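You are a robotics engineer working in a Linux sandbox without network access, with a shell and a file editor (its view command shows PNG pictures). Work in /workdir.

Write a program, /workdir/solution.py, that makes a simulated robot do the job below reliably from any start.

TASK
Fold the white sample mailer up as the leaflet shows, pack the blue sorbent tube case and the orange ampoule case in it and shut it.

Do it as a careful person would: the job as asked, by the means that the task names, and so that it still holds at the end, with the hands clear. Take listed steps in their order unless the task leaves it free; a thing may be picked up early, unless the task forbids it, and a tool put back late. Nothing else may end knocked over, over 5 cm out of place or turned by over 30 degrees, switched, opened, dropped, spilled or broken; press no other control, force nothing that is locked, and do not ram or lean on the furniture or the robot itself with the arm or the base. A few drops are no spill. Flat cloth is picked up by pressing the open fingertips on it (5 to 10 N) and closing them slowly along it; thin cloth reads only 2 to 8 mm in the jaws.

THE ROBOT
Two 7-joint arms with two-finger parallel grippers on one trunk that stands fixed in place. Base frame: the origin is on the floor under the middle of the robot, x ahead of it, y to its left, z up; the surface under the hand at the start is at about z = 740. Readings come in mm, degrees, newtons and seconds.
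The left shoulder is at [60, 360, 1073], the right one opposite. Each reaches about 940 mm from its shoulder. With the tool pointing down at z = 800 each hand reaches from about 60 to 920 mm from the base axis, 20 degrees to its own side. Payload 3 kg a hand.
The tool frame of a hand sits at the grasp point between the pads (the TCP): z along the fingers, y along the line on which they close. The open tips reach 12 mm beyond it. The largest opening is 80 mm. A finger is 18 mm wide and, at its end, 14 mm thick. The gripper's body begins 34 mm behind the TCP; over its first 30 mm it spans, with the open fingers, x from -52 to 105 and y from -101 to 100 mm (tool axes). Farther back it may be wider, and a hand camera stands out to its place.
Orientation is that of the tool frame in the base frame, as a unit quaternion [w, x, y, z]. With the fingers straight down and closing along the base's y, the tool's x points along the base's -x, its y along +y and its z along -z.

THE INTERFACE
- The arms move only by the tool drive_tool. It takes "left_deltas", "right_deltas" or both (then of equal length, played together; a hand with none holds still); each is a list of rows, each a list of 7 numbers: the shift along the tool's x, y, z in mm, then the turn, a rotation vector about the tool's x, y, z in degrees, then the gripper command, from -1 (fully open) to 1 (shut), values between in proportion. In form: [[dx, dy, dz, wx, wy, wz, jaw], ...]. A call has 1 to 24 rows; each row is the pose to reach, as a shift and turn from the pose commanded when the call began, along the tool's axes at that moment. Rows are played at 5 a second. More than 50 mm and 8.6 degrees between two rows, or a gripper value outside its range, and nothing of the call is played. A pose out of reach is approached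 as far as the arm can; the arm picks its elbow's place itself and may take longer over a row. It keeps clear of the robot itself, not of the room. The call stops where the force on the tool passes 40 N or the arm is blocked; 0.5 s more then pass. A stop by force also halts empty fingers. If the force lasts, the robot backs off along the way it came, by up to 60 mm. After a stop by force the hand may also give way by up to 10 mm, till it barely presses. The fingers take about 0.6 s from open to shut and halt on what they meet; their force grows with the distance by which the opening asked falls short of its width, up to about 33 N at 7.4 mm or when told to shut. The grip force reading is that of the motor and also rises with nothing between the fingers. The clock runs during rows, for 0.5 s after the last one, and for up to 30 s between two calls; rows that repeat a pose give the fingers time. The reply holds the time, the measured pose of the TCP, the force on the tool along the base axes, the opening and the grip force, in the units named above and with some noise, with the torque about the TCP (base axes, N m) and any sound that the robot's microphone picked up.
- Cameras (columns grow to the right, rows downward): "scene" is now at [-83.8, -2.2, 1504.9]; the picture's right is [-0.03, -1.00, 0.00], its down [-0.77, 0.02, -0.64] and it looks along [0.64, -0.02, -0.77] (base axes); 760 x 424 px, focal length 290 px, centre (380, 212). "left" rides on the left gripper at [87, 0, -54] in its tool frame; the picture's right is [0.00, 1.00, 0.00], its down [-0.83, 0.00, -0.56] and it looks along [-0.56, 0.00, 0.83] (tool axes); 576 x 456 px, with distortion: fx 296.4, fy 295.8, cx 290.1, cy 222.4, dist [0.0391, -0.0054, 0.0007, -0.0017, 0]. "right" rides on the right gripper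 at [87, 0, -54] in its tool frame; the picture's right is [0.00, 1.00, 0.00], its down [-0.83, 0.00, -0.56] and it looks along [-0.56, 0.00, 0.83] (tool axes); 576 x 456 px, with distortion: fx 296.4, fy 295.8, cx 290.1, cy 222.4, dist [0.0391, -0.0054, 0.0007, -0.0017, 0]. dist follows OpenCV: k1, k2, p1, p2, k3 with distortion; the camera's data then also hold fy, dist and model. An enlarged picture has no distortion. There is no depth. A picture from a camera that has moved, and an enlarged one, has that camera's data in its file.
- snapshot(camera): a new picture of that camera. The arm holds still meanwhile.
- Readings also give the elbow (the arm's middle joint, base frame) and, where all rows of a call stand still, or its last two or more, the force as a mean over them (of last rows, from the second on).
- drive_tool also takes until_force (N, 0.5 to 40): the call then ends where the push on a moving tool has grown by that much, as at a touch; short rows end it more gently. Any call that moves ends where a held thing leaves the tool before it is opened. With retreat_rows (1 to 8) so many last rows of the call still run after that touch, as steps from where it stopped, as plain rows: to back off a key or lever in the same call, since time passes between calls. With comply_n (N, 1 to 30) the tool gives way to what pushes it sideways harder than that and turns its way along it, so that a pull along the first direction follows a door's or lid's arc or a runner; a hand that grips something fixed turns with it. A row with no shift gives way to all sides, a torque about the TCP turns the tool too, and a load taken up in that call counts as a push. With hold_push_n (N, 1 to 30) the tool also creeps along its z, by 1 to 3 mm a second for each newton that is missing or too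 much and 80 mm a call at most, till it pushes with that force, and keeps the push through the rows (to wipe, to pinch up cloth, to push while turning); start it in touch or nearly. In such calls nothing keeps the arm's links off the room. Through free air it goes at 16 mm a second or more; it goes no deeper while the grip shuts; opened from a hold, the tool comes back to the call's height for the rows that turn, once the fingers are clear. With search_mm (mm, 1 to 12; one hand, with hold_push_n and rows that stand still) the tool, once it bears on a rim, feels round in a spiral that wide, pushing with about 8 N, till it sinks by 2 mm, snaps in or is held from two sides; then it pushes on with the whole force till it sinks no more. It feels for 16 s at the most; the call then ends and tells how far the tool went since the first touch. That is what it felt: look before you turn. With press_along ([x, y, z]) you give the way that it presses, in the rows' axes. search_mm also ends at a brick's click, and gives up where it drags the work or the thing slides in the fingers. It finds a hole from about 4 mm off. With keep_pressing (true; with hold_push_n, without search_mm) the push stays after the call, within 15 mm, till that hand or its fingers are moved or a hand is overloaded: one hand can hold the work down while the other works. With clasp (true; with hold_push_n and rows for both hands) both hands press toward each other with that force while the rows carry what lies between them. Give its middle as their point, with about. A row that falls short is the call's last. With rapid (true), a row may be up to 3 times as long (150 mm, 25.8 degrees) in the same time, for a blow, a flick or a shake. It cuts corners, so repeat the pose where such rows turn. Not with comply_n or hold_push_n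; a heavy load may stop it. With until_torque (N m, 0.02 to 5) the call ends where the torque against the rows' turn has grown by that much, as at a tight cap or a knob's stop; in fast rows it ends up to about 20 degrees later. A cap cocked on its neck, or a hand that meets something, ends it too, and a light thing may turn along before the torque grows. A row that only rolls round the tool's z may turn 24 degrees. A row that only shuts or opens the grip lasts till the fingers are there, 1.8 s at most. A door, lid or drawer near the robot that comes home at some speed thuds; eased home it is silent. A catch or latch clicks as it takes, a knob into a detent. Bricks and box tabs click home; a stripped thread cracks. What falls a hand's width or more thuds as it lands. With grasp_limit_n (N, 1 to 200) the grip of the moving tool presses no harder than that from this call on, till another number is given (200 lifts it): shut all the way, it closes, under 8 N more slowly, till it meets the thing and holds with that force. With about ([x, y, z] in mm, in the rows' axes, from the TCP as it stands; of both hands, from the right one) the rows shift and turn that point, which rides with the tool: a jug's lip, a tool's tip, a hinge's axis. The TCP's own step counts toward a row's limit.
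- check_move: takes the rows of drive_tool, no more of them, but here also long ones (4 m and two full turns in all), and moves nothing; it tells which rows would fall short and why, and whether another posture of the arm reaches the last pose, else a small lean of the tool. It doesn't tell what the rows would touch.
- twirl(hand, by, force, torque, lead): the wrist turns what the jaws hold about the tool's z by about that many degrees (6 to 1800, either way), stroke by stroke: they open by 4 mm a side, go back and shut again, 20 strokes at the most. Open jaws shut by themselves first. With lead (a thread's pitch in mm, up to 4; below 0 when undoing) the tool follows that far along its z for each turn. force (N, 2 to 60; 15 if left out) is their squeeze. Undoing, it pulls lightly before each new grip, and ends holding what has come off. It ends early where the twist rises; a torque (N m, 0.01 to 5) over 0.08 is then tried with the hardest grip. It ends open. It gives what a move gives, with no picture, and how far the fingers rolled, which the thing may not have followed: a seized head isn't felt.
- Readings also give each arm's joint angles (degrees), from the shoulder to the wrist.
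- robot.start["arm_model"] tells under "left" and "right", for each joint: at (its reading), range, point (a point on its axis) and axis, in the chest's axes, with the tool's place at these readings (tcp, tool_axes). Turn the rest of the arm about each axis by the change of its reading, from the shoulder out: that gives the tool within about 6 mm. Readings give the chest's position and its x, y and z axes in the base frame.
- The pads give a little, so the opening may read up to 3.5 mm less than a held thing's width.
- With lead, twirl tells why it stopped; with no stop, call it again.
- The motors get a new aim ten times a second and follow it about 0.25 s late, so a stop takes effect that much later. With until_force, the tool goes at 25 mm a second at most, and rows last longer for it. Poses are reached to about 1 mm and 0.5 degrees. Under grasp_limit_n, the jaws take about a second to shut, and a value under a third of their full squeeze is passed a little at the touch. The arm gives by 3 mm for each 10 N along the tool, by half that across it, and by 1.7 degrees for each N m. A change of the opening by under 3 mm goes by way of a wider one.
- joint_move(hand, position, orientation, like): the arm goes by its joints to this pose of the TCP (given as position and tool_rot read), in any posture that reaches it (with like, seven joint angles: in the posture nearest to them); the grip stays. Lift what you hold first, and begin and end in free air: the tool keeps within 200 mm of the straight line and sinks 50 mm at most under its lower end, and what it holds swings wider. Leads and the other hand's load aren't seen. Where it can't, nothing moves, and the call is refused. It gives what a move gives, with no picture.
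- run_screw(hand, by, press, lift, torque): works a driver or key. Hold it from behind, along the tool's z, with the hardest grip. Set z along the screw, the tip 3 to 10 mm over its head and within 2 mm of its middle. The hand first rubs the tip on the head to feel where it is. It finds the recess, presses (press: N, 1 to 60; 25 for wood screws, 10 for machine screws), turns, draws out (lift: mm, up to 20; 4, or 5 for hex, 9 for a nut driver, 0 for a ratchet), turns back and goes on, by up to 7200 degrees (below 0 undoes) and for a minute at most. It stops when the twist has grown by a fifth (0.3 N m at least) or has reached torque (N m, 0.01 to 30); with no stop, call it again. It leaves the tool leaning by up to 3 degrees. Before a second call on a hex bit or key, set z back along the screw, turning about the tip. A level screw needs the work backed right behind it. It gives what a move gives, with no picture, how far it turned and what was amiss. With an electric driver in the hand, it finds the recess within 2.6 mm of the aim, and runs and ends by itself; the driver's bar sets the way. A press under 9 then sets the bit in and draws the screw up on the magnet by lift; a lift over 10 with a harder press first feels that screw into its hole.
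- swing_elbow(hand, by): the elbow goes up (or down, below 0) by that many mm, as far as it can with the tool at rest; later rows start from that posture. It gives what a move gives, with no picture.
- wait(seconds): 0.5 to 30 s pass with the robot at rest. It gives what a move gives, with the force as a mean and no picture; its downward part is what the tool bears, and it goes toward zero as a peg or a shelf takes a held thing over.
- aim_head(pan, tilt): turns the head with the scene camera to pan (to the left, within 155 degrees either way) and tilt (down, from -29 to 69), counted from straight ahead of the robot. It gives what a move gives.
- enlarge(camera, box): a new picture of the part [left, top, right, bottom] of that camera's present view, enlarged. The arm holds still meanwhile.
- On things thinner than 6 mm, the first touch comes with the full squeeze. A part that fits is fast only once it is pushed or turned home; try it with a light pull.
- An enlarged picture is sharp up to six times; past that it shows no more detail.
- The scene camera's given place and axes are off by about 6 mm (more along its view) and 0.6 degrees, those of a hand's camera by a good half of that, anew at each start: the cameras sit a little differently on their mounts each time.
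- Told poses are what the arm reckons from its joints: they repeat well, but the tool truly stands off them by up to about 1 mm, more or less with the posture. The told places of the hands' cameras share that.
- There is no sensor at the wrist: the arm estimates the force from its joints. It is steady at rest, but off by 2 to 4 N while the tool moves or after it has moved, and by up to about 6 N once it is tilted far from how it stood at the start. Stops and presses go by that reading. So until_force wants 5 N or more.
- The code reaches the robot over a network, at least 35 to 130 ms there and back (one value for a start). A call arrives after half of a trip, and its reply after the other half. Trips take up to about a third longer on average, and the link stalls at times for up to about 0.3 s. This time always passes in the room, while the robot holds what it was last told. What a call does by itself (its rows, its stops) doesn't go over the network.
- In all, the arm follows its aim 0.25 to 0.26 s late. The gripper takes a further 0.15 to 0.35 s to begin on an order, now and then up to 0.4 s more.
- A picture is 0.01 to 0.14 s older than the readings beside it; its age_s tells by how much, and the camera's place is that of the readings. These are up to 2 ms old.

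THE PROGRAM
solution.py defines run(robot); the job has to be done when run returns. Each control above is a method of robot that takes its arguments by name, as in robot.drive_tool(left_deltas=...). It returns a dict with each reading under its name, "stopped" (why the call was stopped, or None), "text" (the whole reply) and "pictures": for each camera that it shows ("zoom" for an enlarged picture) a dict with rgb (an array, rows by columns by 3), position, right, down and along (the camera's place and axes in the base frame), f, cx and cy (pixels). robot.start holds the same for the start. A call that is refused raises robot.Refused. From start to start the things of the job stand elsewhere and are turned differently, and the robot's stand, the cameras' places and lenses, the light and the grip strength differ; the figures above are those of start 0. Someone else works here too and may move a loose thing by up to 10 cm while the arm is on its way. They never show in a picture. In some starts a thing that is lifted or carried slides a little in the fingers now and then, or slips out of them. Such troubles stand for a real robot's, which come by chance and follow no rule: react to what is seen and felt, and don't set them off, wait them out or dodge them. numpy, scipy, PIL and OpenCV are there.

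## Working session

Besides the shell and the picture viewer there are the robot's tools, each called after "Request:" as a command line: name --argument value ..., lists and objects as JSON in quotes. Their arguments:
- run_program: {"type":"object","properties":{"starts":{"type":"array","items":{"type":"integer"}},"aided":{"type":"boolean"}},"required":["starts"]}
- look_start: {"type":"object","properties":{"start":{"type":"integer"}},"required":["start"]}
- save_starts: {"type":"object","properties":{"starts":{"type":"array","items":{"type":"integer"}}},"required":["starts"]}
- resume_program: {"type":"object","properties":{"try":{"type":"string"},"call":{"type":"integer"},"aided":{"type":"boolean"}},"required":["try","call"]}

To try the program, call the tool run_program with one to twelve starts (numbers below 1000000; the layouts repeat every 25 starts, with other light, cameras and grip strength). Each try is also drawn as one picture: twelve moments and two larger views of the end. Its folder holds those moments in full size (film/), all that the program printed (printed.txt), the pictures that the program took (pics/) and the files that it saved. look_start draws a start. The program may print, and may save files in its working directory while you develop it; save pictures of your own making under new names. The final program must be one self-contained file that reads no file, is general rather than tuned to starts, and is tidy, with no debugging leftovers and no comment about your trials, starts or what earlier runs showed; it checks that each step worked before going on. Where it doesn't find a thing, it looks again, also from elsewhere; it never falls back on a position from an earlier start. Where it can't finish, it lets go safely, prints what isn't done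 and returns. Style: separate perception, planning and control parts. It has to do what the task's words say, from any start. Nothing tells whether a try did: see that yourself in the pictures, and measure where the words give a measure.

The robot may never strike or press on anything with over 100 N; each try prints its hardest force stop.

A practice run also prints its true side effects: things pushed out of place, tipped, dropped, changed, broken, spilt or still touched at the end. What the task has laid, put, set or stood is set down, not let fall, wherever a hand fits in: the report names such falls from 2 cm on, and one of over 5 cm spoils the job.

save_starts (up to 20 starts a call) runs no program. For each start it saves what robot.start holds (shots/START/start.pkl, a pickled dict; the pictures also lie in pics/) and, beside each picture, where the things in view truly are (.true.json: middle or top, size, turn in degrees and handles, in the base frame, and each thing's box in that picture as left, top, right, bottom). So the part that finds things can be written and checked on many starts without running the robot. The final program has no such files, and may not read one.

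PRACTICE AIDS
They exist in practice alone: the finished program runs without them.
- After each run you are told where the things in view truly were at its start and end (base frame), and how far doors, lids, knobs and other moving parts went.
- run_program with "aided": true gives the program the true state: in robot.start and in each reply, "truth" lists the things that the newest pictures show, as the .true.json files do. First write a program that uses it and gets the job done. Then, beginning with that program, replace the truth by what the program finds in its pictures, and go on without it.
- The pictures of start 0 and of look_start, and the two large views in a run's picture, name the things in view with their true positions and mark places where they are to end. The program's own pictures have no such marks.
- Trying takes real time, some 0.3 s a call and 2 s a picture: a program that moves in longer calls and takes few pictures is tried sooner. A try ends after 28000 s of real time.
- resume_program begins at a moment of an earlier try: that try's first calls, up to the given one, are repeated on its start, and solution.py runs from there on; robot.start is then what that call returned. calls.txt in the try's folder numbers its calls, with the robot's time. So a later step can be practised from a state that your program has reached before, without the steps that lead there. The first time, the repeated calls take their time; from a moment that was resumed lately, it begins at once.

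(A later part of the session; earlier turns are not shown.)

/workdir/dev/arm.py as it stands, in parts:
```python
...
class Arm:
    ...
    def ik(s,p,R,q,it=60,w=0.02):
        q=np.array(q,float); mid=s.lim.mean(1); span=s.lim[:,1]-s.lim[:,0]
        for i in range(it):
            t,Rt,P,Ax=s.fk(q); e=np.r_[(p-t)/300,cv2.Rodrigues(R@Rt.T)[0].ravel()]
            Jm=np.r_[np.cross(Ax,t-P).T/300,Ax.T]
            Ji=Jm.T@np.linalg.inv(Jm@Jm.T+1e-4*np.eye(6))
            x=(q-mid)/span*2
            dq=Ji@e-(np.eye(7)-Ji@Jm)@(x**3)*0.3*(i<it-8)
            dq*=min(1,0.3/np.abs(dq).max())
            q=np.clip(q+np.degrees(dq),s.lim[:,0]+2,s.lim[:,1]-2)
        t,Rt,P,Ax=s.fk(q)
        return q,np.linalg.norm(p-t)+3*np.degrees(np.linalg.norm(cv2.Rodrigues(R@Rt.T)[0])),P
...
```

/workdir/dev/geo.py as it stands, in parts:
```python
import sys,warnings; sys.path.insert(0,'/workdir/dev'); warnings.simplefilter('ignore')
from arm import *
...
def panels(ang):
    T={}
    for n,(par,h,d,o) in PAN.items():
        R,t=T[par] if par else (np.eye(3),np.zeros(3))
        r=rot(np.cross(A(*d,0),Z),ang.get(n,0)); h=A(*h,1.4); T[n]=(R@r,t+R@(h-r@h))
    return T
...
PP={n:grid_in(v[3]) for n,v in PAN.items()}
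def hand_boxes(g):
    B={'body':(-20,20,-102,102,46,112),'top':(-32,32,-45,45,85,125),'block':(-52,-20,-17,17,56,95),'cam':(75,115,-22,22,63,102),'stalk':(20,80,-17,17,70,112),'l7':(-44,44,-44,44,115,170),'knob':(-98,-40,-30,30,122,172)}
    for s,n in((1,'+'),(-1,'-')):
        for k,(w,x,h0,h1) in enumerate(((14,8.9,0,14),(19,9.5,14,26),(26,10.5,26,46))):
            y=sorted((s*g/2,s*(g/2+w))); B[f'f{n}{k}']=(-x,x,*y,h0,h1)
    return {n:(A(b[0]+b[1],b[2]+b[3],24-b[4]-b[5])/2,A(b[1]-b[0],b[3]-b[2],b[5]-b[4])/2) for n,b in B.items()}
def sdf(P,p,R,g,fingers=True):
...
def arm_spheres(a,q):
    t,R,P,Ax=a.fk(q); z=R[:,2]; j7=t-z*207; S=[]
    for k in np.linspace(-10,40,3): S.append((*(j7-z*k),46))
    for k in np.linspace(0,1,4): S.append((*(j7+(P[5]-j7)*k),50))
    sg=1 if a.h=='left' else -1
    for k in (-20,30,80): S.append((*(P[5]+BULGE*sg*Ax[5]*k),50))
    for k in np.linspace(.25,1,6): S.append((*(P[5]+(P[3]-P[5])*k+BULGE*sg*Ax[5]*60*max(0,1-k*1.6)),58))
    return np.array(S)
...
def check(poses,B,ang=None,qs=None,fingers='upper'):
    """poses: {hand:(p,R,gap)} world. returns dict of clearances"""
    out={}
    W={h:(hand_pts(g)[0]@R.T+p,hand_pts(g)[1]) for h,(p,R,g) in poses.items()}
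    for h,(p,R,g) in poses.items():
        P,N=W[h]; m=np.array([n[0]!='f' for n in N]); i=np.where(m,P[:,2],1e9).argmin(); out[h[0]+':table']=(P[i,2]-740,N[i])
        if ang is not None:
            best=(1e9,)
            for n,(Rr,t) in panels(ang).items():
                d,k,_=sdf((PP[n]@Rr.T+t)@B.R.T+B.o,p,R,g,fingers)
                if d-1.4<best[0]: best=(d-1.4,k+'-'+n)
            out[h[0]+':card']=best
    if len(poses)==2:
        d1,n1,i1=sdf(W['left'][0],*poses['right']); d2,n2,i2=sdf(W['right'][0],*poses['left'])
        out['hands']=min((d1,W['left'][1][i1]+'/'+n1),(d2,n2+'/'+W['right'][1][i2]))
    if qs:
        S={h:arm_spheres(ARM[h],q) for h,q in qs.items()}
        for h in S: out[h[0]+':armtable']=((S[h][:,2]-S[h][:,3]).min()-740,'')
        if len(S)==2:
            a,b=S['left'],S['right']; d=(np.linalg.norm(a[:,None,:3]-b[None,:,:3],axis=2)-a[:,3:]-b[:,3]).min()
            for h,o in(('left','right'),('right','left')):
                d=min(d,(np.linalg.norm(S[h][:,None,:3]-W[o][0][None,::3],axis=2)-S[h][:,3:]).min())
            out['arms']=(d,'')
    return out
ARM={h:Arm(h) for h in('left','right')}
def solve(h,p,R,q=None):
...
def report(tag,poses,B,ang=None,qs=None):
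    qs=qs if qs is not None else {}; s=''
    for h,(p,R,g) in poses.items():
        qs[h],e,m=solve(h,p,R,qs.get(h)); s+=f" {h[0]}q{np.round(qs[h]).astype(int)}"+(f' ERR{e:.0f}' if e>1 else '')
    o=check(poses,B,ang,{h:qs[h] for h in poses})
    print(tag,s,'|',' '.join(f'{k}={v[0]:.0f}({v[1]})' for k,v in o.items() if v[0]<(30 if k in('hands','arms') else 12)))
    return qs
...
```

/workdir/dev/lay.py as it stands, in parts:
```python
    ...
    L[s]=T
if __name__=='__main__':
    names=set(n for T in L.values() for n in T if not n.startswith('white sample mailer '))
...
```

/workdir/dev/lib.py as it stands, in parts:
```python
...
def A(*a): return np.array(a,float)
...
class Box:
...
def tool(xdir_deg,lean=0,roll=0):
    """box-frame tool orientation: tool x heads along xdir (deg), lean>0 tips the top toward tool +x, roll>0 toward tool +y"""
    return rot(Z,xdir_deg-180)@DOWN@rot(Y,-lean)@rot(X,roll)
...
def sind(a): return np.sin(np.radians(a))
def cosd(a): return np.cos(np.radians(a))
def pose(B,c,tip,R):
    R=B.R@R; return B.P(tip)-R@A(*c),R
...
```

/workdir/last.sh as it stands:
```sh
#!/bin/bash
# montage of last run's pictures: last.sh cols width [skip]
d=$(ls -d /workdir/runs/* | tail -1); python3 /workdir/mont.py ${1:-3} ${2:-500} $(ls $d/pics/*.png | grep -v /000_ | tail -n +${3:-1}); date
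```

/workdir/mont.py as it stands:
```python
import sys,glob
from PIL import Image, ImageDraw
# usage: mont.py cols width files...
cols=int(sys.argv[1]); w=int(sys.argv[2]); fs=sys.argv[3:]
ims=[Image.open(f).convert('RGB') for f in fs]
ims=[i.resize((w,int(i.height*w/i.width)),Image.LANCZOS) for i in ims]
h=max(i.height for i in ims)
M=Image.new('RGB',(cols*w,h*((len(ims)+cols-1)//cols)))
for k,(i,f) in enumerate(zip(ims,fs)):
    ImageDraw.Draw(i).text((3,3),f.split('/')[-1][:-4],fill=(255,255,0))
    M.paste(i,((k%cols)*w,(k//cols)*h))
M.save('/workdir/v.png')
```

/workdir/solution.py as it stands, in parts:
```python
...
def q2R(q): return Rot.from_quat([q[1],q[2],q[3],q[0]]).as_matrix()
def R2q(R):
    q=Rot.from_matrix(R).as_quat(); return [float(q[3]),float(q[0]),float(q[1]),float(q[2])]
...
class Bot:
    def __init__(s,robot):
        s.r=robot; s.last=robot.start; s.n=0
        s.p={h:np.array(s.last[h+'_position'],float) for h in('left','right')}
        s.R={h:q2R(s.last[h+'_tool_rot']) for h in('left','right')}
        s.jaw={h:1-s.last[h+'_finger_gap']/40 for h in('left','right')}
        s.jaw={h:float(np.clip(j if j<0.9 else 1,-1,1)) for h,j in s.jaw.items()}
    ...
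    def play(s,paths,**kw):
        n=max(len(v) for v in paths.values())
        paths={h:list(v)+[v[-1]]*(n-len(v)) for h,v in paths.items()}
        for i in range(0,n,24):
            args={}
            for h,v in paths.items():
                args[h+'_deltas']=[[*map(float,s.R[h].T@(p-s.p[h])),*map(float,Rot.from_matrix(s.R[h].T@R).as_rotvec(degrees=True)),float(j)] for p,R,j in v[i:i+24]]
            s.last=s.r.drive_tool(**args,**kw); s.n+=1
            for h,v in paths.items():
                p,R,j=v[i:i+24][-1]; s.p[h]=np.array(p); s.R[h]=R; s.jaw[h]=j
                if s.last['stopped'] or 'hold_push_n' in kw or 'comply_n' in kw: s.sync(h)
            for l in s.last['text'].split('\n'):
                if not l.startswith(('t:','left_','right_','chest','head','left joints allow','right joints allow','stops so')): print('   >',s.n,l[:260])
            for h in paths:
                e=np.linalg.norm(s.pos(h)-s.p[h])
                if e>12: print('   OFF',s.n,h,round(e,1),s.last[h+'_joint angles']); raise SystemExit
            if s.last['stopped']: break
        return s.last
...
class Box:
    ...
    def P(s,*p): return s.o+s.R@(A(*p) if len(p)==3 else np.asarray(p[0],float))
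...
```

Request:
run_program --starts '[0]' --aided true

```text
start 0: the program ran to its end; ended at 18 s after 18 calls; force stops 0; side effects: none; picture: runs/025_start0/film.png
truly, at the start (base frame, mm): white sample mailer middle [546.0, -134.0, 741.0], turned -93.0 degrees; blue sorbent tube case middle [584.0, 268.0, 752.0], turned 52.0 degrees; white sample mailer inside top [550.0, -134.0, 743.0], turned -93.0 degrees; orange ampoule case middle [650.0, 215.0, 752.0], turned 52.0 degrees; grey post tray middle [617.0, 242.0, 744.0], turned 52.0 degrees; white sample mailer right back ear middle [621.0, -252.0, 741.0], turned to 0.0 degrees (shut 90.0, open 0.0); white sample mailer right outer wall middle [538.0, -257.0, 741.0], turned to -0.0 degrees (shut 90.0, open 0.0); white sample mailer right wall top middle [536.0, -290.0, 741.0], turned to 0.0 degrees (shut 90.0, open 0.0); white sample mailer right lid wing middle [705.0, -247.0, 741.0], turned to 0.0 degrees (shut 90.0, open 0.0); white sample mailer right inner wall middle [534.0, -322.0, 741.0], turned to 0.0 degrees (shut 90.0, open 0.0); white sample mailer back wall middle [629.0, -139.0, 741.0], turned to -0.0 degrees (shut 90.0, open 0.0); white sample mailer left inner wall middle [557.0, 54.0, 741.0], turned to 0.0 degrees (shut 90.0, open 0.0); white sample mailer right front ear middle [457.0, -242.0, 741.0], turned to -0.0 degrees (shut 90.0, open 0.0); white sample mailer lid middle [711.0, -144.0, 741.0], turned to -0.0 degrees (shut 90.0, open 0.0); white sample mailer left wall top middle [555.0, 22.0, 741.0], turned to 0.0 degrees (shut 90.0, open 0.0); white sample mailer front wall middle [462.0, -129.0, 741.0], turned to 0.0 degrees (shut 90.0, open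 0.0)
truly, at the end (base frame, mm): white sample mailer middle [598.0, -168.0, 742.0], turned -176.0 degrees; blue sorbent tube case middle [584.0, 268.0, 752.0], turned 52.0 degrees; white sample mailer inside top [598.0, -172.0, 743.0], turned -176.0 degrees; orange ampoule case middle [650.0, 215.0, 752.0], turned 52.0 degrees; white sample mailer right outer wall middle [475.0, -176.0, 742.0], turned to 0.0 degrees (shut 90.0, open 0.0); white sample mailer right wall top middle [442.0, -178.0, 742.0], turned to -0.0 degrees (shut 90.0, open 0.0); white sample mailer right front ear middle [479.0, -93.0, 742.0], turned to 0.1 degrees (shut 90.0, open 0.0); white sample mailer right back ear middle [489.0, -257.0, 742.0], turned to 0.1 degrees (shut 90.0, open 0.0); white sample mailer right inner wall middle [410.0, -180.0, 742.0], turned to -0.0 degrees (shut 90.0, open 0.0); white sample mailer front wall middle [592.0, -85.0, 742.0], turned to 0.1 degrees (shut 90.0, open 0.0); white sample mailer back wall middle [603.0, -252.0, 741.0], turned to 0.0 degrees (shut 90.0, open 0.0); white sample mailer right lid wing middle [505.0, -340.0, 742.0], turned to 0.1 degrees (shut 90.0, open 0.0); white sample mailer lid middle [608.0, -333.0, 742.0], turned to 0.0 degrees (shut 90.0, open 0.0); white sample mailer left outer wall middle [720.0, -160.0, 742.0], turned to 0.0 degrees (shut 90.0, open 0.0); white sample mailer left front ear middle [706.0, -79.0, 742.0], turned to 0.1 degrees (shut 90.0, open 0.0); white sample mailer left back ear middle [716.0, -243.0, 742.0], turned to 0.0 degrees (shut 90.0, open 0.0)
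truly, parts that move: white sample mailer right back ear turns from 90 (shut) to 0 (open) degrees: 0 at the start, 0 to 0.1 on the way, 0.1 at the end; white sample mailer right outer wall turns from 90 (shut) to 0 (open) degrees: -0 at the start, -0 to 0.1 on the way, 0 at the end; white sample mailer right wall top turns from 90 (shut) to 0 (open) degrees: 0 at the start, 0 to 0 on the way, -0 at the end; white sample mailer right lid wing turns from 90 (shut) to 0 (open) degrees: 0 at the start, 0 to 0.1 on the way, 0.1 at the end; white sample mailer right inner wall turns from 90 (shut) to 0 (open) degrees: 0 at the start, 0 to 0 on the way, -0 at the end; white sample mailer back wall turns from 90 (shut) to 0 (open) degrees: -0 at the start, -0 to -0 on the way, 0 at the end; white sample mailer left inner wall turns from 90 (shut) to 0 (open) degrees: 0 at the start, 0 to 0 on the way, 0 at the end; white sample mailer right front ear turns from 90 (shut) to 0 (open) degrees: -0 at the start, -0 to 0.1 on the way, 0.1 at the end
  above: l p[-457.6 -123.5  260.1] F[-0.5  0.2  1.1] g80.0 r p[91.6 -0.3 22.4] F[-0.4 -0.3  1.6] g44.0
  z3: l p[-457.5 -123.4  260.1] F[-0.2  0.1  1.2] g80.0 r p[90.9 -0.  17.9] F[-1.1  0.9  0.4] g44.0
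  z1: l p[-457.6 -123.5  260.1] F[-0.5  0.6  0.7] g80.0 r p[90.6 -0.  16.5] F[-0.1  1.2  3.9] g44.0
  z-1: l p[-457.6 -123.7  260.1] F[-0.6  0.9  1.3] g80.0 r p[90.4  0.1 16.2] F[ 1.5 -0.7  9.5] g44.0
  z-2: l p[-457.6 -123.7  260.1] F[-0.6  1.   1.6] g80.0 r p[90.3  0.2 16.1] F[ 1.8 -1.  10. ] g44.0
[8] in t=9 ([546.0, -134.0, 741.0], -93.0, 0)  | unseen T lt li lw
  (576, -134, -93.4): l p[-455.9 -153.7  260.2] F[-1.6  0.2  1.7] g80.0 r p[90.4 -0.5 15.6] F[-1.5 -3.6 12.4] g43.6
[10] moved t=10 ([571.0, -135.0, 741.0], -93.0, 0)  | unseen T lt li lw
  (576, -170, -93.4): l p[-491.8 -155.7  260.1] F[-0.8  0.1  0.4] g80.0 r p[88.9 -0.1 16.3] F[-3.9 -1.1 10.8] g43.9
[12] moved t=12 ([568.0, -168.0, 741.0], -90.0, 0)  | unseen T lt li lw
  (600, -170, -120): l p[-358.  -380.1  260.1] F[-0.8 -0.6 -0.2] g80.0 r p[90.3  1.7 16.6] F[ 1.5  3.3 13.4] g44.0
[14] moved t=14 ([595.0, -168.0, 741.0], -115.0, 0)  | unseen T lt li lw
  (600, -170, -180): l p[ 150.2 -500.1  260.1] F[-0.3  1.1  2.6] g80.0 r p[89.4  1.5 16.4] F[-1.7  4.5 11.1] g43.8
[16] moved t=17 ([601.0, -169.0, 741.0], -176.0, 0)  | unseen T lt li lw
[18] end t=18 ([598.0, -168.0, 742.0], -176.0, 0)  | unseen T lt li lw
```

```bash
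cd /workdir; ./last.sh 3 520
```

```text
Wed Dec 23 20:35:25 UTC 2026
```

View /workdir/v.png

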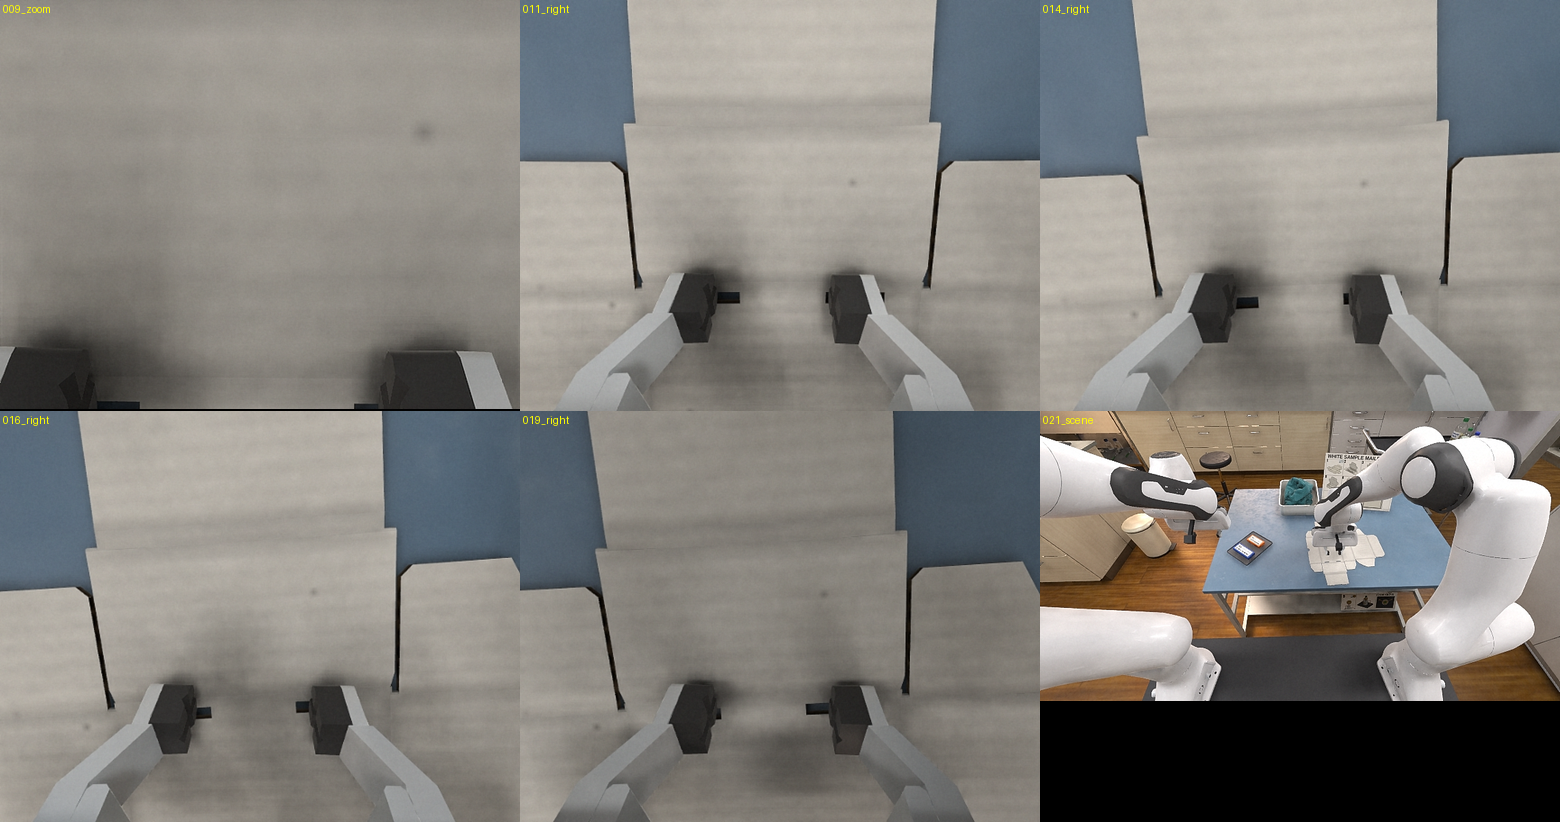

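```bash
cd /workdir; python3 - <<'E'
import re
s=open('dev/geo.py').read()
s=s.replace("'cam':(75,115,-22,22,63,102),'stalk':(20,80,-17,17,70,112)","'cam':(76,112,-14,14,61,94),'stalk':(20,85,-7,7,80,112)").replace("'knob':(-98,-40,-30,30,122,172)","'knob':(-22,22,-100,100,112,160)")
open('dev/geo.py','w').write(s)
s=open('dev/arm.py').read()
s=s.replace("dq=Ji@e-(np.eye(7)-Ji@Jm)@(x**3)*0.3*(i<it-8)","gq=np.sign(x)*np.maximum(np.abs(x)-0.8,0)*2; gq[2]+=np.radians(q[2])*0.5\n            dq=Ji@e-(np.eye(7)-Ji@Jm)@gq*(i<it-4)")
open('dev/arm.py','w').write(s)
E
cat > dev/t1.py <<'E'
from geo import *
import time
ang=dict(F=82,B=82)
def ear(B,s,e,th,r=30,lean=55,z=26):
    # s side (+1 right), e: -1 front, +1 back
    d=A(s*cosd(th),-e*sind(th),0); n=A(s*sind(th),e*cosd(th),0)
    c=A(s*90,e*57,0)+d*r+n*1.4
    yy=14*np.sign(n[1])
    return pose(B,(8.9,0,12),(c[0],c[1]+yy,z+7),tool(180 if s>0 else 0,-lean))
for yaw in (-75,-90,-105,-120,-135):
  B=Box(580,-220,yaw); print('yaw',yaw)
  for s,h in((1,'right'),(-1,'left')):
    qs={}
    for e,th in((-1,0),(1,0),(1,135)):
        p,R=ear(B,s,e,th); q,er,m=solve(h,p,R); print('  ',h,e,th,np.round(q).astype(int),round(er),round(m))
E
cd dev; time python3 t1.py
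```

```text
yaw -75
   right -1 0 [-16  39   0 116  48  70  23] 0 58
   right 1 0 [-10  55   0  85  49  78  37] 0 44
   right 1 135 [ -7  45   0 103  53  71  31] 0 54
   left -1 0 [ 45  39   0 116 134  34  22] 0 30
   left 1 0 [ 34  48   0  99 111  35  38] 0 51
   left 1 135 [ 41  49   0  97 118  31  38] 0 46
yaw -90
   right -1 0 [-16  32   0 130  64  62  20] 0 44
   right 1 0 [-13  46   0 102  60  67  34] 0 53
   right 1 135 [ -8  39   0 115  67  62  29] 0 59
   left -1 0 [ 38  40   0 113 107  42  31] 0 57
   left 1 0 [30 55  0 87 87 45 49] 0 44
   left 1 135 [37 53  0 90 95 41 47] 0 46
yaw -105
   right -1 0 [-13  26   0 142  84  55  14] 0 32
   right 1 0 [-14  38   0 117  75  58  29] 0 57
   right 1 135 [ -7  34   0 126  83  55  25] 0 48
   left -1 0 [ 32  45   0 104  84  52  38] 0 54
   left 1 0 [28 67  0 64 69 59 59] 0 32
   left 1 135 [33 60  0 78 76 53 53] 0 39
yaw -120
   right -1 0 [ -7  22   0 151 109  53   8] 0 23
   right 1 0 [-14  32   0 130  93  52  23] 0 44
   right 1 135 [ -5  30   0 135 104  50  19] 0 39
   left -1 0 [28 54  0 88 65 65 44] 0 45
   left 1 0 [19 91 33 25 20 75 73] 35 1
   left 1 135 [31 73  0 53 61 69 60] 0 26
yaw -135
   right -1 0 [  2  20   0 157 136  53   2] 0 17
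   right 1 0 [-12  27   0 140 115  49  14] 0 34
   right 1 135 [ -1  26   0 141 126  47  12] 0 33
   left -1 0 [25 69  0 59 51 82 49] 0 30
   left 1 0 [22 91 26 20 19 90 67] 127 -4
   left 1 135 [23 86 21 31 29 83 66] 48 7
real	0m1.397s
user	0m1.410s
sys	0m0.080s
```

```bash
mkdir -p /workdir/src; cd /workdir/src; cat > a_base.py <<'E'
import numpy as np
import cv2
from scipy.spatial.transform import Rotation

HANDS = ('left', 'right')
X, Y, Z = np.eye(3)
DOWN = np.diag([-1.0, 1.0, -1.0])


class Trouble(Exception):
    """A step could not be done."""


def vec(*parts):
    return np.array(parts, float)


def sind(angle):
    return np.sin(np.radians(angle))


def cosd(angle):
    return np.cos(np.radians(angle))


def wrap(angle, middle=0.0):
    return (angle - middle + 180.0) % 360.0 - 180.0 + middle


def turn(axis, angle):
    return cv2.Rodrigues(np.asarray(axis, float) * np.radians(angle))[0]


def other(hand):
    return 'left' if hand == 'right' else 'right'


def attitude(heading, lean=0.0, roll=0.0):
    """Fingers down, camera toward `heading`; lean tips the wrist toward the camera, roll toward +y."""
    return turn(Z, heading - 180.0) @ DOWN @ turn(Y, -lean) @ turn(X, roll)


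def attitude_angles(R):
    heading, lean, roll = Rotation.from_matrix(R @ DOWN).as_euler('ZYX', degrees=True)
    return vec(heading + 180.0, -lean, -roll)


class Frame:
    """A frame that lies on the table: origin (x, y, z), turned by yaw."""

    def __init__(self, x, y, yaw, z=740.0):
        self.o, self.yaw, self.R = vec(x, y, z), float(yaw), turn(Z, yaw)

    def world(self, p):
        return self.o + np.asarray(p, float) @ self.R.T

    def local(self, p):
        return (np.asarray(p, float) - self.o) @ self.R

    def moved(self, u=0.0, v=0.0, z=0.0, yaw=0.0):
        o = self.world((u, v, z))
        return Frame(o[0], o[1], self.yaw + yaw, o[2])

    def toward(self, goal, part):
        o = self.o + (goal.o - self.o) * part
        return Frame(o[0], o[1], self.yaw + (goal.yaw - self.yaw) * part, o[2])

    def pose(self, point, R, gap, spot=(0.0, 0.0, 12.0)):
        """The pose that brings `spot` of the tool to `point`, with attitude R in this frame."""
        R = self.R @ R
        return Pose(self.world(point) - R @ np.asarray(spot, float), R, gap)


class Pose:
    """Where a hand is: TCP, orientation and finger gap."""

    def __init__(self, p, R, gap):
        self.p, self.R, self.gap = np.asarray(p, float), R, float(gap)

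    def shifted(self, by):
        return Pose(self.p + by, self.R, self.gap)

    def backed(self, distance):
        return self.shifted(-distance * self.R[:, 2])

    def opened(self, gap):
        return Pose(self.p, self.R, gap)


E
cat > c_hands.py <<'E'
SHOULDER = {'left': vec(60, 360, 1073), 'right': vec(60, -360, 1073)}
REST = {'left': Pose((430, 330, 1040), DOWN, 80), 'right': Pose((430, -480, 1040), DOWN, 80)}
TRAVEL_Z = 1010.0


def between(start, end, step=45.0, swing=8.0):
    """Rows on the straight way from one pose to another."""
    spin = Rotation.from_matrix(start.R.T @ end.R).as_rotvec()
    count = int(max(1, np.ceil(np.linalg.norm(end.p - start.p) / step),
                    np.ceil(np.degrees(np.linalg.norm(spin)) / swing)))
    return [Pose(start.p + (end.p - start.p) * k / count,
                 start.R @ Rotation.from_rotvec(spin * k / count).as_matrix(), end.gap)
            for k in range(1, count + 1)]


def wrist_angles(hand, pose):
    """Heading, lean and roll, with the heading counted within the range of the wrist."""
    angles = attitude_angles(pose.R)
    reach = pose.p - 200.0 * pose.R[:, 2] - SHOULDER[hand]
    middle = 180.0 + np.degrees(np.arctan2(reach[1], reach[0])) + (45.0 if hand == 'right' else -45.0)
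    angles[0] = wrap(angles[0], middle)
    return angles


class Hands:
    """Drives the arms through lists of poses and keeps track of what was commanded."""

    def __init__(self, robot):
        self.robot, self.reply = robot, robot.start
        self.at = {hand: self.measured(hand) for hand in HANDS}

    def measured(self, hand):
        w, x, y, z = self.reply[hand + '_tool_rot']
        return Pose(self.reply[hand + '_position'], Rotation.from_quat([x, y, z, w]).as_matrix(),
                    min(80.0, self.reply[hand + '_finger_gap']))

    def force(self, hand):
        return np.array(self.reply[hand + '_force'], float)

    def gap(self, hand):
        return self.reply[hand + '_finger_gap']

    def play(self, paths, **options):
        """Plays rows for one or both hands; tells whether they ran to their end."""
        count = max(len(rows) for rows in paths.values())
        paths = {hand: rows + rows[-1:] * (count - len(rows)) for hand, rows in paths.items()}
        for first in range(0, count, 24):
            part = {hand: rows[first:first + 24] for hand, rows in paths.items()}
            deltas = {hand + '_deltas': [self._delta(self.at[hand], row) for row in rows]
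                      for hand, rows in part.items()}
            self.reply = self.robot.drive_tool(**deltas, **options)
            whole = not self.reply['stopped']
            for hand, rows in part.items():
                self.at[hand] = rows[-1]
                if self.reply['stopped'] or np.linalg.norm(self.measured(hand).p - rows[-1].p) > 15.0:
                    self.at[hand] = self.measured(hand).opened(rows[-1].gap)
                    whole = False
            if not whole:
                return False
        return True

    @staticmethod
    def _delta(start, row):
        spin = Rotation.from_matrix(start.R.T @ row.R).as_rotvec(degrees=True)
        jaw = np.clip(1.0 - row.gap / 40.0, -1.0, 1.0)
        return [float(value) for value in (*(start.R.T @ (row.p - start.p)), *spin, jaw)]

    def rows(self, hand, poses, step=45.0, swing=8.0):
        rows, last = [], self.at[hand]
        for pose in poses:
            rows += between(last, pose, step, swing)
            last = pose
        return rows

    def move(self, hand, *poses, step=45.0, swing=8.0):
        if not self.play({hand: self.rows(hand, poses, step, swing)}):
            raise Trouble(f'the {hand} arm was stopped ({self.reply["stopped"] or "out of reach"})')

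    def grip(self, hand, gap):
        self.move(hand, *[self.at[hand].opened(gap)] * 4)
        return self.gap(hand)

    def wait(self, seconds):
        self.reply = self.robot.wait(seconds=seconds)

    def route(self, hand, goal, height=TRAVEL_Z):
        """Up, across and down to `goal`, turning the way that the wrist allows."""
        start = self.at[hand]
        high = start.shifted(Z * max(0.0, height - start.p[2]))
        over = goal.shifted(Z * max(0.0, height - goal.p[2]))
        first, last = wrist_angles(hand, high), wrist_angles(hand, over)
        count = int(max(1, np.ceil(np.linalg.norm(over.p - high.p) / 45.0),
                        np.ceil(np.linalg.norm(last - first) / 7.5)))
        across = [Pose(high.p + (over.p - high.p) * k / count, attitude(*(first + (last - first) * k / count)),
                       goal.gap) for k in range(1, count + 1)]
        return [high, *across, goal]

    def travel(self, hand, goal, height=TRAVEL_Z):
        self.move(hand, *self.route(hand, goal, height))

    def rest(self, hand):
        self.travel(hand, REST[hand])


E
cat > d_moves.py <<'E'
CARD = 2.8
TIP = 8.9
SLOT_U = 86.75


def slot_pose(box, side, way, height, lean=-25.0):
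    return box.pose((side * SLOT_U - way * 0.9 * np.sign(lean), 0, height), attitude(90 - 90 * way, lean), 43.5,
                    (np.sign(lean) * TIP, 0, 12))


def slide_blank(hands, hand, box, goal, side, way, lean=-25.0):
    hands.travel(hand, slot_pose(box, side, way, 12, lean), 900)
    hands.move(hand, slot_pose(box, side, way, -2, lean), step=4)
    count = int(max(abs(goal.yaw - box.yaw) / 5, np.linalg.norm(goal.o - box.o) / 10)) + 1
    hands.move(hand, *[slot_pose(box.toward(goal, k / count), side, way, -2, lean) for k in range(1, count + 1)])
    hands.move(hand, slot_pose(goal, side, way, 10, lean), step=5)


def floor_pose(box, v, lean, height):
    """Open fingers on the floor panel, leaning toward +v."""
    return box.pose((0, v, height), attitude(90, lean), 80, (TIP, 0, 12))


def press_floor(hands, hand, box, v, lean):
    hands.travel(hand, floor_pose(box, v, lean, 12), 900)
    hands.move(hand, floor_pose(box, v, lean, -6), step=4)


def edge_pose(box, length, u, angle, inset, thick, depth, lean, roll=0.0, twist=0.0):
    """A fingertip at the free edge of the flap that hinges at v = -54, raised by `angle`."""
    reach, under = length - inset, CARD / 2 - thick
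    point = (u, -54 - reach * cosd(angle) - under * sind(angle), CARD / 2 + reach * sind(angle) - under * cosd(angle))
    return box.pose(point, attitude(-90, lean, roll) @ turn(Z, twist), 40, (-TIP, -u, 12 - depth))


def walk_under(hands, hand, box, length, push):
    """One finger rubs the edge up, the other steps under it and leans in."""
    def step(u, rise, depth, lean, roll, twist):
        return edge_pose(box, length, u, rise * 58.5 / length, push, min(rise / 7, 2), depth, lean, roll, twist)
    start = edge_pose(box, length, 34, 0, -8, 0, 0, 0, 0, -3)
    hands.travel(hand, start.shifted(Z * 12), 900)
    hands.move(hand, start, step=4)
    hands.note('down', box)
    hands.move(hand, step(34, 0, 0, 0, 0, -3), step=2)
    hands.note('push', box)
    hands.move(hand, *[step(34, rise, 0, 0, 0.85 * rise, -3) for rise in (1, 3, 5, 7)])
    hands.note('lift', box)
    hands.move(hand, step(34, 7, 0, 0, 6, -1.5), step(34, 7, 0, 0, 6, 0),
               step(-34, 7, 7.1, 0, 6, 1.5), step(-34, 7, 7.1, 0, 6, 3),
               *[step(-34, rise, 7.1, lean, roll, twist)
                 for rise, lean, roll, twist in ((8, 3, 3, 3), (10, 8, 0, 3), (13, 14, 0, 1.5), (16, 20, 0, 0))])
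    hands.note('lean', box)
    return 16 * 58.5 / length


def raise_front(hands, box):
    press_floor(hands, 'right', box, 10, 20)
    box = hands.see(box)
    start = walk_under(hands, 'left', box, 58.5, 3)
    hands.move('left', *[edge_pose(box, 58.5, -34, a, 2, 2, 7.1, 20) for a in np.arange(start + 4, 61, 5)],
               *[edge_pose(box, 58.5, 0, a, 8, 0, 0, 20) for a in range(70, 121, 5)])
    hands.note('120', box, True)
    hands.move('right', hands.at['right'].shifted(Z * 15), step=5)
    hands.move('right', hands.at['right'].shifted(box.R @ vec(0, 110, 60)))
    hands.note('free', box, True)
    hands.move('left', *[edge_pose(box, 58.5, 0, a, 8, 0, 0, 20) for a in range(125, 143, 3)])
    hands.wait(8)
    hands.note('140', box, True)
    hands.move('left', *[edge_pose(box, 58.5, 0, a, 8, 0, 0, 20) for a in range(130, 69, -10)],
               edge_pose(box, 58.5, 0, 70, 8, 0, 0, 20).shifted(box.R @ vec(0, -25, 30)))
    hands.note('front up', box, True)


def sheet_pose(box, hinge, angle, reach, u, heading, gap, lean=0.0):
    """Fingers along a panel that rises from `hinge` (v, z); angle 0 points toward +v, 90 up."""
    point = (u, hinge[0] + reach * cosd(angle), hinge[1] + reach * sind(angle))
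    return box.pose(point, turn(X, angle - 90) @ attitude(heading, lean), gap)


def raise_back(hands, box):
    hands.rest('right')
    back = box.moved(yaw=180)
    press_floor(hands, 'left', back, 10, 15)
    back = hands.see(box).moved(yaw=180)
    start = walk_under(hands, 'right', back, 215.5, 1.5)
    hands.note('under', box, True)
    hands.move('right', *[edge_pose(back, 215.5, -34, a, 3, 2, 10, 20) for a in np.arange(start + 2, 51, 3)])
    hands.note('50', box, True)
    hands.move('right', *[edge_pose(back, 215.5, 0, a, 14, 0, 0, 20) for a in range(58, 111, 4)])
    hands.wait(4)
    hands.note('110', box, True)
    hands.move('right', *[edge_pose(back, 215.5, 0, a, 14, 0, 0, 20) for a in range(102, 45, -7)],
               edge_pose(back, 215.5, 0, 50, 14, 0, 0, 20).shifted(back.R @ vec(0, -40, 20)))
    hands.note('free', box, True)
    hands.move('left', hands.at['left'].shifted(Z * 15), step=5)
    hands.rest('left')


def crease_back(hands, box, angle, goal):
    def at(box, a, gap=0, reach=193):
        return sheet_pose(box, (54, 1.4), a, reach, 0, 0, gap)
    hands.travel('right', at(box, angle, 80, 235))
    hands.move('right', at(box, angle, 80), step=15)
    hands.grip('right', 0)
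    hands.note('pinched', box, True)
    for end in (100, 120, 142):
        hands.move('right', *[at(box.moved(z=1), a) for a in np.linspace(angle, end, 8)[1:]])
        angle = end
        hands.note(end, box, True)
    hands.wait(8)
    hands.move('right', *[at(box.moved(z=1), a) for a in np.linspace(angle, 86, 12)[1:]])
    hands.note('back', box, True)
    count = int(max(abs(goal.yaw - box.yaw) / 5, np.linalg.norm(goal.o - box.o) / 15)) + 1
    hands.move('right', *[at(box.toward(goal, k / count).moved(z=3), 86) for k in range(1, count + 1)], at(goal, 86))
    hands.grip('right', 50)
    hands.move('right', at(goal, 86, 50, 260))
    hands.note('placed', goal, True)


E
cat > x_dev.py <<'E'
np.set_printoptions(precision=1, suppress=True, linewidth=200)
SH={'front wall':'F','back wall':'B','lid':'L','tuck flap':'T','left front ear':'lfe','right front ear':'rfe','left back ear':'lbe','right back ear':'rbe','left outer wall':'lo','left wall top':'lt','left inner wall':'li','right outer wall':'ro','right wall top':'rt','right inner wall':'ri','left lid wing':'lw','right lid wing':'rw'}
class Spy:
    def __init__(s,robot): s.r=robot; s.start=robot.start; s.n=0; s.Refused=robot.Refused; s.t=0
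    def __getattr__(s,name):
        def call(**kw):
            r=getattr(s.r,name)(**kw); s.n+=1; s.t=r.get('t',s.t)
            if name in('drive_tool','wait'):
                for l in r['text'].split('\n'):
                    if l and not l.startswith(('t:','left_','right_','chest','head','left joints allow','right joints allow','stops so')): print('   >',s.n,l[:200])
            return r
        return call
class Dev(Hands):
    known={}
    def look(s,box,zoom=True,cam='scene'):
        if zoom and cam=='scene':
            c=s.robot.start['pictures']['scene'] if 'scene' in (s.robot.start.get('pictures') or {}) else None
            if c is None:
                if not hasattr(s,'c0'): s.c0=s.robot.snapshot(camera='scene')['pictures']['scene']
                c=s.c0
            d=box.o+Z*60-c['position']; z=d@c['along']; x,y=c['cx']+c['f']*(d@c['right'])/z,c['cy']+c['f']*(d@c['down'])/z
            r=s.robot.enlarge(camera='scene',box=[int(x-85),int(y-60),int(x+85),int(y+50)])
        else: r=s.robot.snapshot(camera=cam)
        s.T={t['name'].replace('white sample mailer ',''):t for t in (r.get('truth') or [])}
        s.known.update({v:s.T[k]['now'] for k,v in SH.items() if k in s.T})
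        return s.T
    def frame(s,box):
        T=s.T; m=T.get('white sample mailer')
        if not m: return box
        yaws=[m['yaw']]; 
        for k,a in(('front wall',180),('back wall',0),('right outer wall',-90),('left outer wall',90),('lid',0),('right inner wall',-90),('left inner wall',90)):
            if k in T: yaws+=[wrap(np.degrees(np.arctan2(T[k]['axis'][1],T[k]['axis'][0]))+a,m['yaw'])]*2
        yaw=np.mean(yaws); R=turn(Z,yaw); C=[vec(*m['centre'])]
        for k,p in(('front wall',(0,-54,0)),('back wall',(0,54,0)),('right outer wall',(93.2,0,0)),('left outer wall',(-93.2,0,0))):
            if k in T: C.append(vec(*T[k]['pivot'])-R@vec(*p))
        c=np.mean(C,0); return Frame(c[0],c[1],wrap(yaw,box.yaw))
    def see(s,box):
        s.look(box); return s.frame(box)
    def note(s,tag,box,look=False,cam='scene'):
        t=f"[{s.robot.n}] {tag} t={s.robot.t:.0f} "+' '.join(f"{h[0]}:e{(s.measured(h).p-s.at[h].p)@box.R} F{s.force(h)@box.R} g{s.gap(h):.1f}" for h in HANDS if s.at[h].p[2]<1000)
        if look:
            T=s.look(box,cam=cam); m=T.get('white sample mailer'); f=s.frame(box)
            t+=f"\n      box {box.local(f.o)[:2]} {f.yaw-box.yaw:.1f} z{m['centre'][2]-741:.0f} tilt{m['tilt']} " if m else '\n      box unseen '
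            t+=' '.join(f"{v}={T[k]['now']:.0f}" for k,v in SH.items() if k in T and abs(T[k]['now'])>=1)+' ?'+','.join(v for k,v in SH.items() if k not in T)
        print(t)
E
cat > ../mk.sh <<'E'
#!/bin/bash
cd /workdir/src; cat a_base.py c_hands.py d_moves.py x_dev.py ../dev/e1.py > ../solution.py
E
chmod +x ../mk.sh
cat > ../dev/e1.py <<'E'
def run(robot):
    H=Dev(Spy(robot))
    B=Frame(546,-134,-93.4)
    H.rest('left')
    slide_blank(H,'right',B,Frame(600,-160,-190),1,1)
    B=H.see(Frame(600,-160,-190))
    raise_front(H,B)
    raise_back(H,H.see(B))
    B=H.see(B)
    crease_back(H,B,H.known.get('B',60),Frame(570,-200,-90))
    H.rest('right')
    H.note('end',Frame(570,-200,-90),True)
E
cat > ../dev/dry.py <<'E'
import sys; sys.path.insert(0,'/workdir/dev')
import geo, numpy as np
from scipy.spatial.transform import Rotation as Rot
class Fake:
    class Refused(Exception): pass
    def __init__(s,start=None,verbose=True):
        S=start or geo.S0; s.q={h:np.array(S[h+'_joint angles'],float) for h in('left','right')}
        s.P={h:(np.array(S[h+'_position'],float),geo.q2R(S[h+'_tool_rot']),80.) for h in s.q}
        s.t=0; s.start=s.reply(); s.worst={}; s.B=None; s.ang=None; s.skip=(); s.obst=[]
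    def reply(s):
        r={'t':s.t,'stopped':None,'text':''}
        for h,(p,R,g) in s.P.items():
            r.update({h+'_position':list(p),h+'_tool_rot':geo.R2q(R),h+'_finger_gap':max(g,2.),h+'_force':[0,0,0],h+'_joint angles':list(s.q[h])})
        return r
    def rec(s,k,v,info=''):
        if k not in s.worst or v<s.worst[k][0]: s.worst[k]=(v,info)
    def wait(s,seconds): s.t+=seconds; return s.reply()
    def drive_tool(s,**kw):
        D={h:kw[h+'_deltas'] for h in s.q if h+'_deltas' in kw}; P0=dict(s.P); n=len(next(iter(D.values()))); assert n<=24
        for i in range(n):
            for h,d in D.items():
                d=np.array(d[i]); p0,R0,_=P0[h]; p=p0+R0@d[:3]; R=R0@Rot.from_rotvec(d[3:6],degrees=True).as_matrix()
                assert np.linalg.norm(p-s.P[h][0])<=50.01 and np.degrees(Rot.from_matrix(s.P[h][1].T@R).magnitude())<=8.61,'row too long'
                s.P[h]=(p,R,40*(1-d[6])); a=geo.ARM[h]
                q,e,_=a.ik(p,R,s.q[h],it=9)
                if e>1: q,e,_=a.ik(p,R,q,it=30)
                s.q[h]=q; m=np.minimum(q-a.lim[:,0],a.lim[:,1]-q); m[3]=min(m[3],q[3]-24)
                s.rec(h[0]+':joint',m.min() if e<1 else -e,f'q{m.argmin()+1}')
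            s.check(D)
        s.t+=n*.2+.7; return s.reply()
    def check(s,D):
        near=np.linalg.norm(s.P['left'][0]-s.P['right'][0])<330
        o=geo.check(s.P if near else {h:s.P[h] for h in D},s.B,None,s.q if near else None)
        if not near:
            S={h:geo.arm_spheres(geo.ARM[h],q) for h,q in s.q.items()}; a,b=S['left'],S['right']
            o['arms']=((np.linalg.norm(a[:,None,:3]-b[None,:,:3],axis=2)-a[:,3:]-b[:,3]).min(),'')
        for k,v in o.items(): s.rec(k,v[0],v[1])
        if s.ang is not None:
            for h in D:
                if s.P[h][0][2]>1005: continue
                for n,(Rr,t) in geo.panels(s.ang).items():
                    if n in s.skip: continue
                    d,k,_=geo.sdf((geo.PP[n]@Rr.T+t)@s.B.R.T+s.B.o,*s.P[h],'upper'); s.rec(h[0]+':card',d-1.4,k+'-'+n)
    def flush(s,tag):
        lim={'joint':15,'table':6,'armtable':15,'card':6,'hands':20,'arms':30}
        t=' '.join(f'{k}={v[0]:.0f}({v[1]})' for k,v in s.worst.items() if v[0]<lim[k.split(':')[-1]])
        if t: print(f'{tag} t={s.t:.0f}',t)
        s.worst={}
def load():
    G={}; exec(open('/workdir/solution.py').read(),G)
    class Dry(G['Hands']):
        known={}
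        def see(s,box): return box
        def note(s,tag,box,look=False,cam=None): s.robot.flush(tag)
    G['Dev']=Dry; G['Spy']=lambda r:r; return G
if __name__=='__main__':
    G=load(); r=Fake(); G['run'](r); r.flush('end'); print(r.t)
E
cd ..; ./mk.sh; python3 -c "
exec(open('solution.py').read())
print(attitude_angles(attitude(33,-20,12)))"; time python3 dev/dry.py
```

```text
[ 33. -20.  12.]
down t=26 arms=-5()
push t=27 arms=-10()
lift t=29 arms=-32()
lean t=31 arms=-34()
120 t=36 hands=6(block/block) arms=-42()
free t=38 hands=-4(block/block) arms=-51()
110 t=81 hands=17(l7/f+0) arms=-33()
free t=84 arms=-15()
125.29999999999998
real	0m1.318s
user	0m1.470s
sys	0m0.044s
```

```bash
cd /workdir; cat > dev/t1.py <<'E'
from dry import *
G=load(); globals().update(G)
def rep(tag,P):
    q={h:geo.solve(h,p.p,p.R)[0] for h,p in P.items()}
    S={h:geo.arm_spheres(geo.ARM[h],q[h]) for h in q}; a,b=S['left'],S['right']
    d=np.linalg.norm(a[:,None,:3]-b[None,:,:3],axis=2)-a[:,3:]-b[:,3]; i=np.unravel_index(d.argmin(),d.shape)
    o=geo.check({h:(p.p,p.R,p.gap) for h,p in P.items()},None,None,q)
    print(tag,q['left'].round(),q['right'].round(),d.min().round(),i,a[i[0]],b[i[1]],o['arms'][0].round(),o['hands'])
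B=Frame(655,-159,167)
rep('walk',{'left':edge_pose(B,58.5,34,7,3,1,0,0,6,-3),'right':floor_pose(B,-5,15,-5)})
for a in(90,130,140): rep(a,{'left':edge_pose(B,58.5,0,a,8,2,0,20),'right':floor_pose(B,25,22,-5)})
B=Frame(600,-160,170)
rep('walk',{'left':edge_pose(B,58.5,34,7,3,1,0,0,6,-3),'right':floor_pose(B,10,20,-5)})
E
cd dev; python3 t1.py
```

```text
walk [ 32.  64.   0.  64.   2.  58. -69.] [ 19.  43.   0. 109.  33.  23. -88.] -59.0 (np.int64(9), np.int64(9)) [587.5 -70.4 973.4  50. ] [ 573.4 -108.4  968.6   50. ] -59.0 (np.float64(17.784511322707843), 'block/block')
90 [ 34.  56.   0.  75.  27.  45. -88.] [  17.   41.    0.  112.   52.   24. -108.] -14.0 (np.int64(9), np.int64(9)) [ 580.8  -75.3 1020.8   50. ] [ 596.3 -148.9  979.9   50. ] -14.0 (np.float64(38.54810134142187), 'block/block')
130 [ 36.  60.   0.  70.  26.  45. -85.] [  17.   41.    0.  112.   52.   24. -108.] -40.0 (np.int64(9), np.int64(9)) [ 570.9 -101.6 1006.9   50. ] [ 596.3 -148.9  979.9   50. ] -40.0 (np.float64(4.01078656094645), 'block/block')
140 [ 37.  61.   0.  69.  26.  45. -84.] [  17.   41.    0.  112.   52.   24. -108.] -46.0 (np.int64(9), np.int64(9)) [ 569.1 -106.7 1000.4   50. ] [ 596.3 -148.9  979.9   50. ] -46.0 (np.float64(-3.897134348124453), 'block/block')
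walk [ 35.  53.   0.  84.   3.  48. -64.] [  20.   37.    0.  120.   55.   21. -111.] -33.0 (np.int64(9), np.int64(9)) [526.  -65.6 973.8  50. ] [ 551.5 -127.8  980.2   50. ] -33.0 (np.float64(38.99256065323827), 'block/block')
```

```bash
cd /workdir; python3 - <<'E'
s=open('src/d_moves.py').read()
s=s.replace("""    hands.move('right', hands.at['right'].shifted(Z * 15), step=5)
    hands.move('right', hands.at['right'].shifted(box.R @ vec(0, 110, 60)))""","""    hands.move('right', hands.at['right'].shifted(Z * 10), step=5)
    hands.move('right', hands.at['right'].shifted(box.R @ vec(0, 110, 40)))""").replace("press_floor(hands, 'right', box, 10, 20)","press_floor(hands, 'right', box, 14, 20)")
open('src/d_moves.py','w').write(s)
s=open('src/x_dev.py').read()
s=s.replace("s.n=0; s.Refused","s.n=0; s.log=[]; s.Refused").replace("            if name in('drive_tool','wait'):\n","""            if name in('drive_tool','wait'):
                s.log.append({k:v for k,v in r.items() if k not in('truth','pictures')}|{'n':s.n})
""")
s+='''def run(robot):
    import pickle
    H=Dev(Spy(robot))
    try: job(H)
    except Trouble as e:
        print('TROUBLE',e); H.note('trouble',getattr(H,'B',Frame(580,-200,-90)),True)
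    pickle.dump(H.robot.log,open('log.pkl','wb'))
'''
open('src/x_dev.py','w').write(s)
s=open('dev/e1.py').read().replace("def run(robot):\n    H=Dev(Spy(robot))\n","def job(H):\n"); open('dev/e1.py','w').write(s)
s=open('dev/dry.py').read().replace("G['run'](r)","G['job'](G['Dev'](r))"); open('dev/dry.py','w').write(s)
E
./mk.sh; python3 dev/dry.py
```

```text
down t=26 arms=-2()
push t=27 arms=-7()
lift t=29 arms=-28()
lean t=31 arms=-30()
120 t=36 hands=8(block/block) arms=-40()
free t=38 hands=-2(block/block) arms=-46()
110 t=81 hands=17(l7/f+0) arms=-33()
free t=83 arms=-15()
125.09999999999998
```

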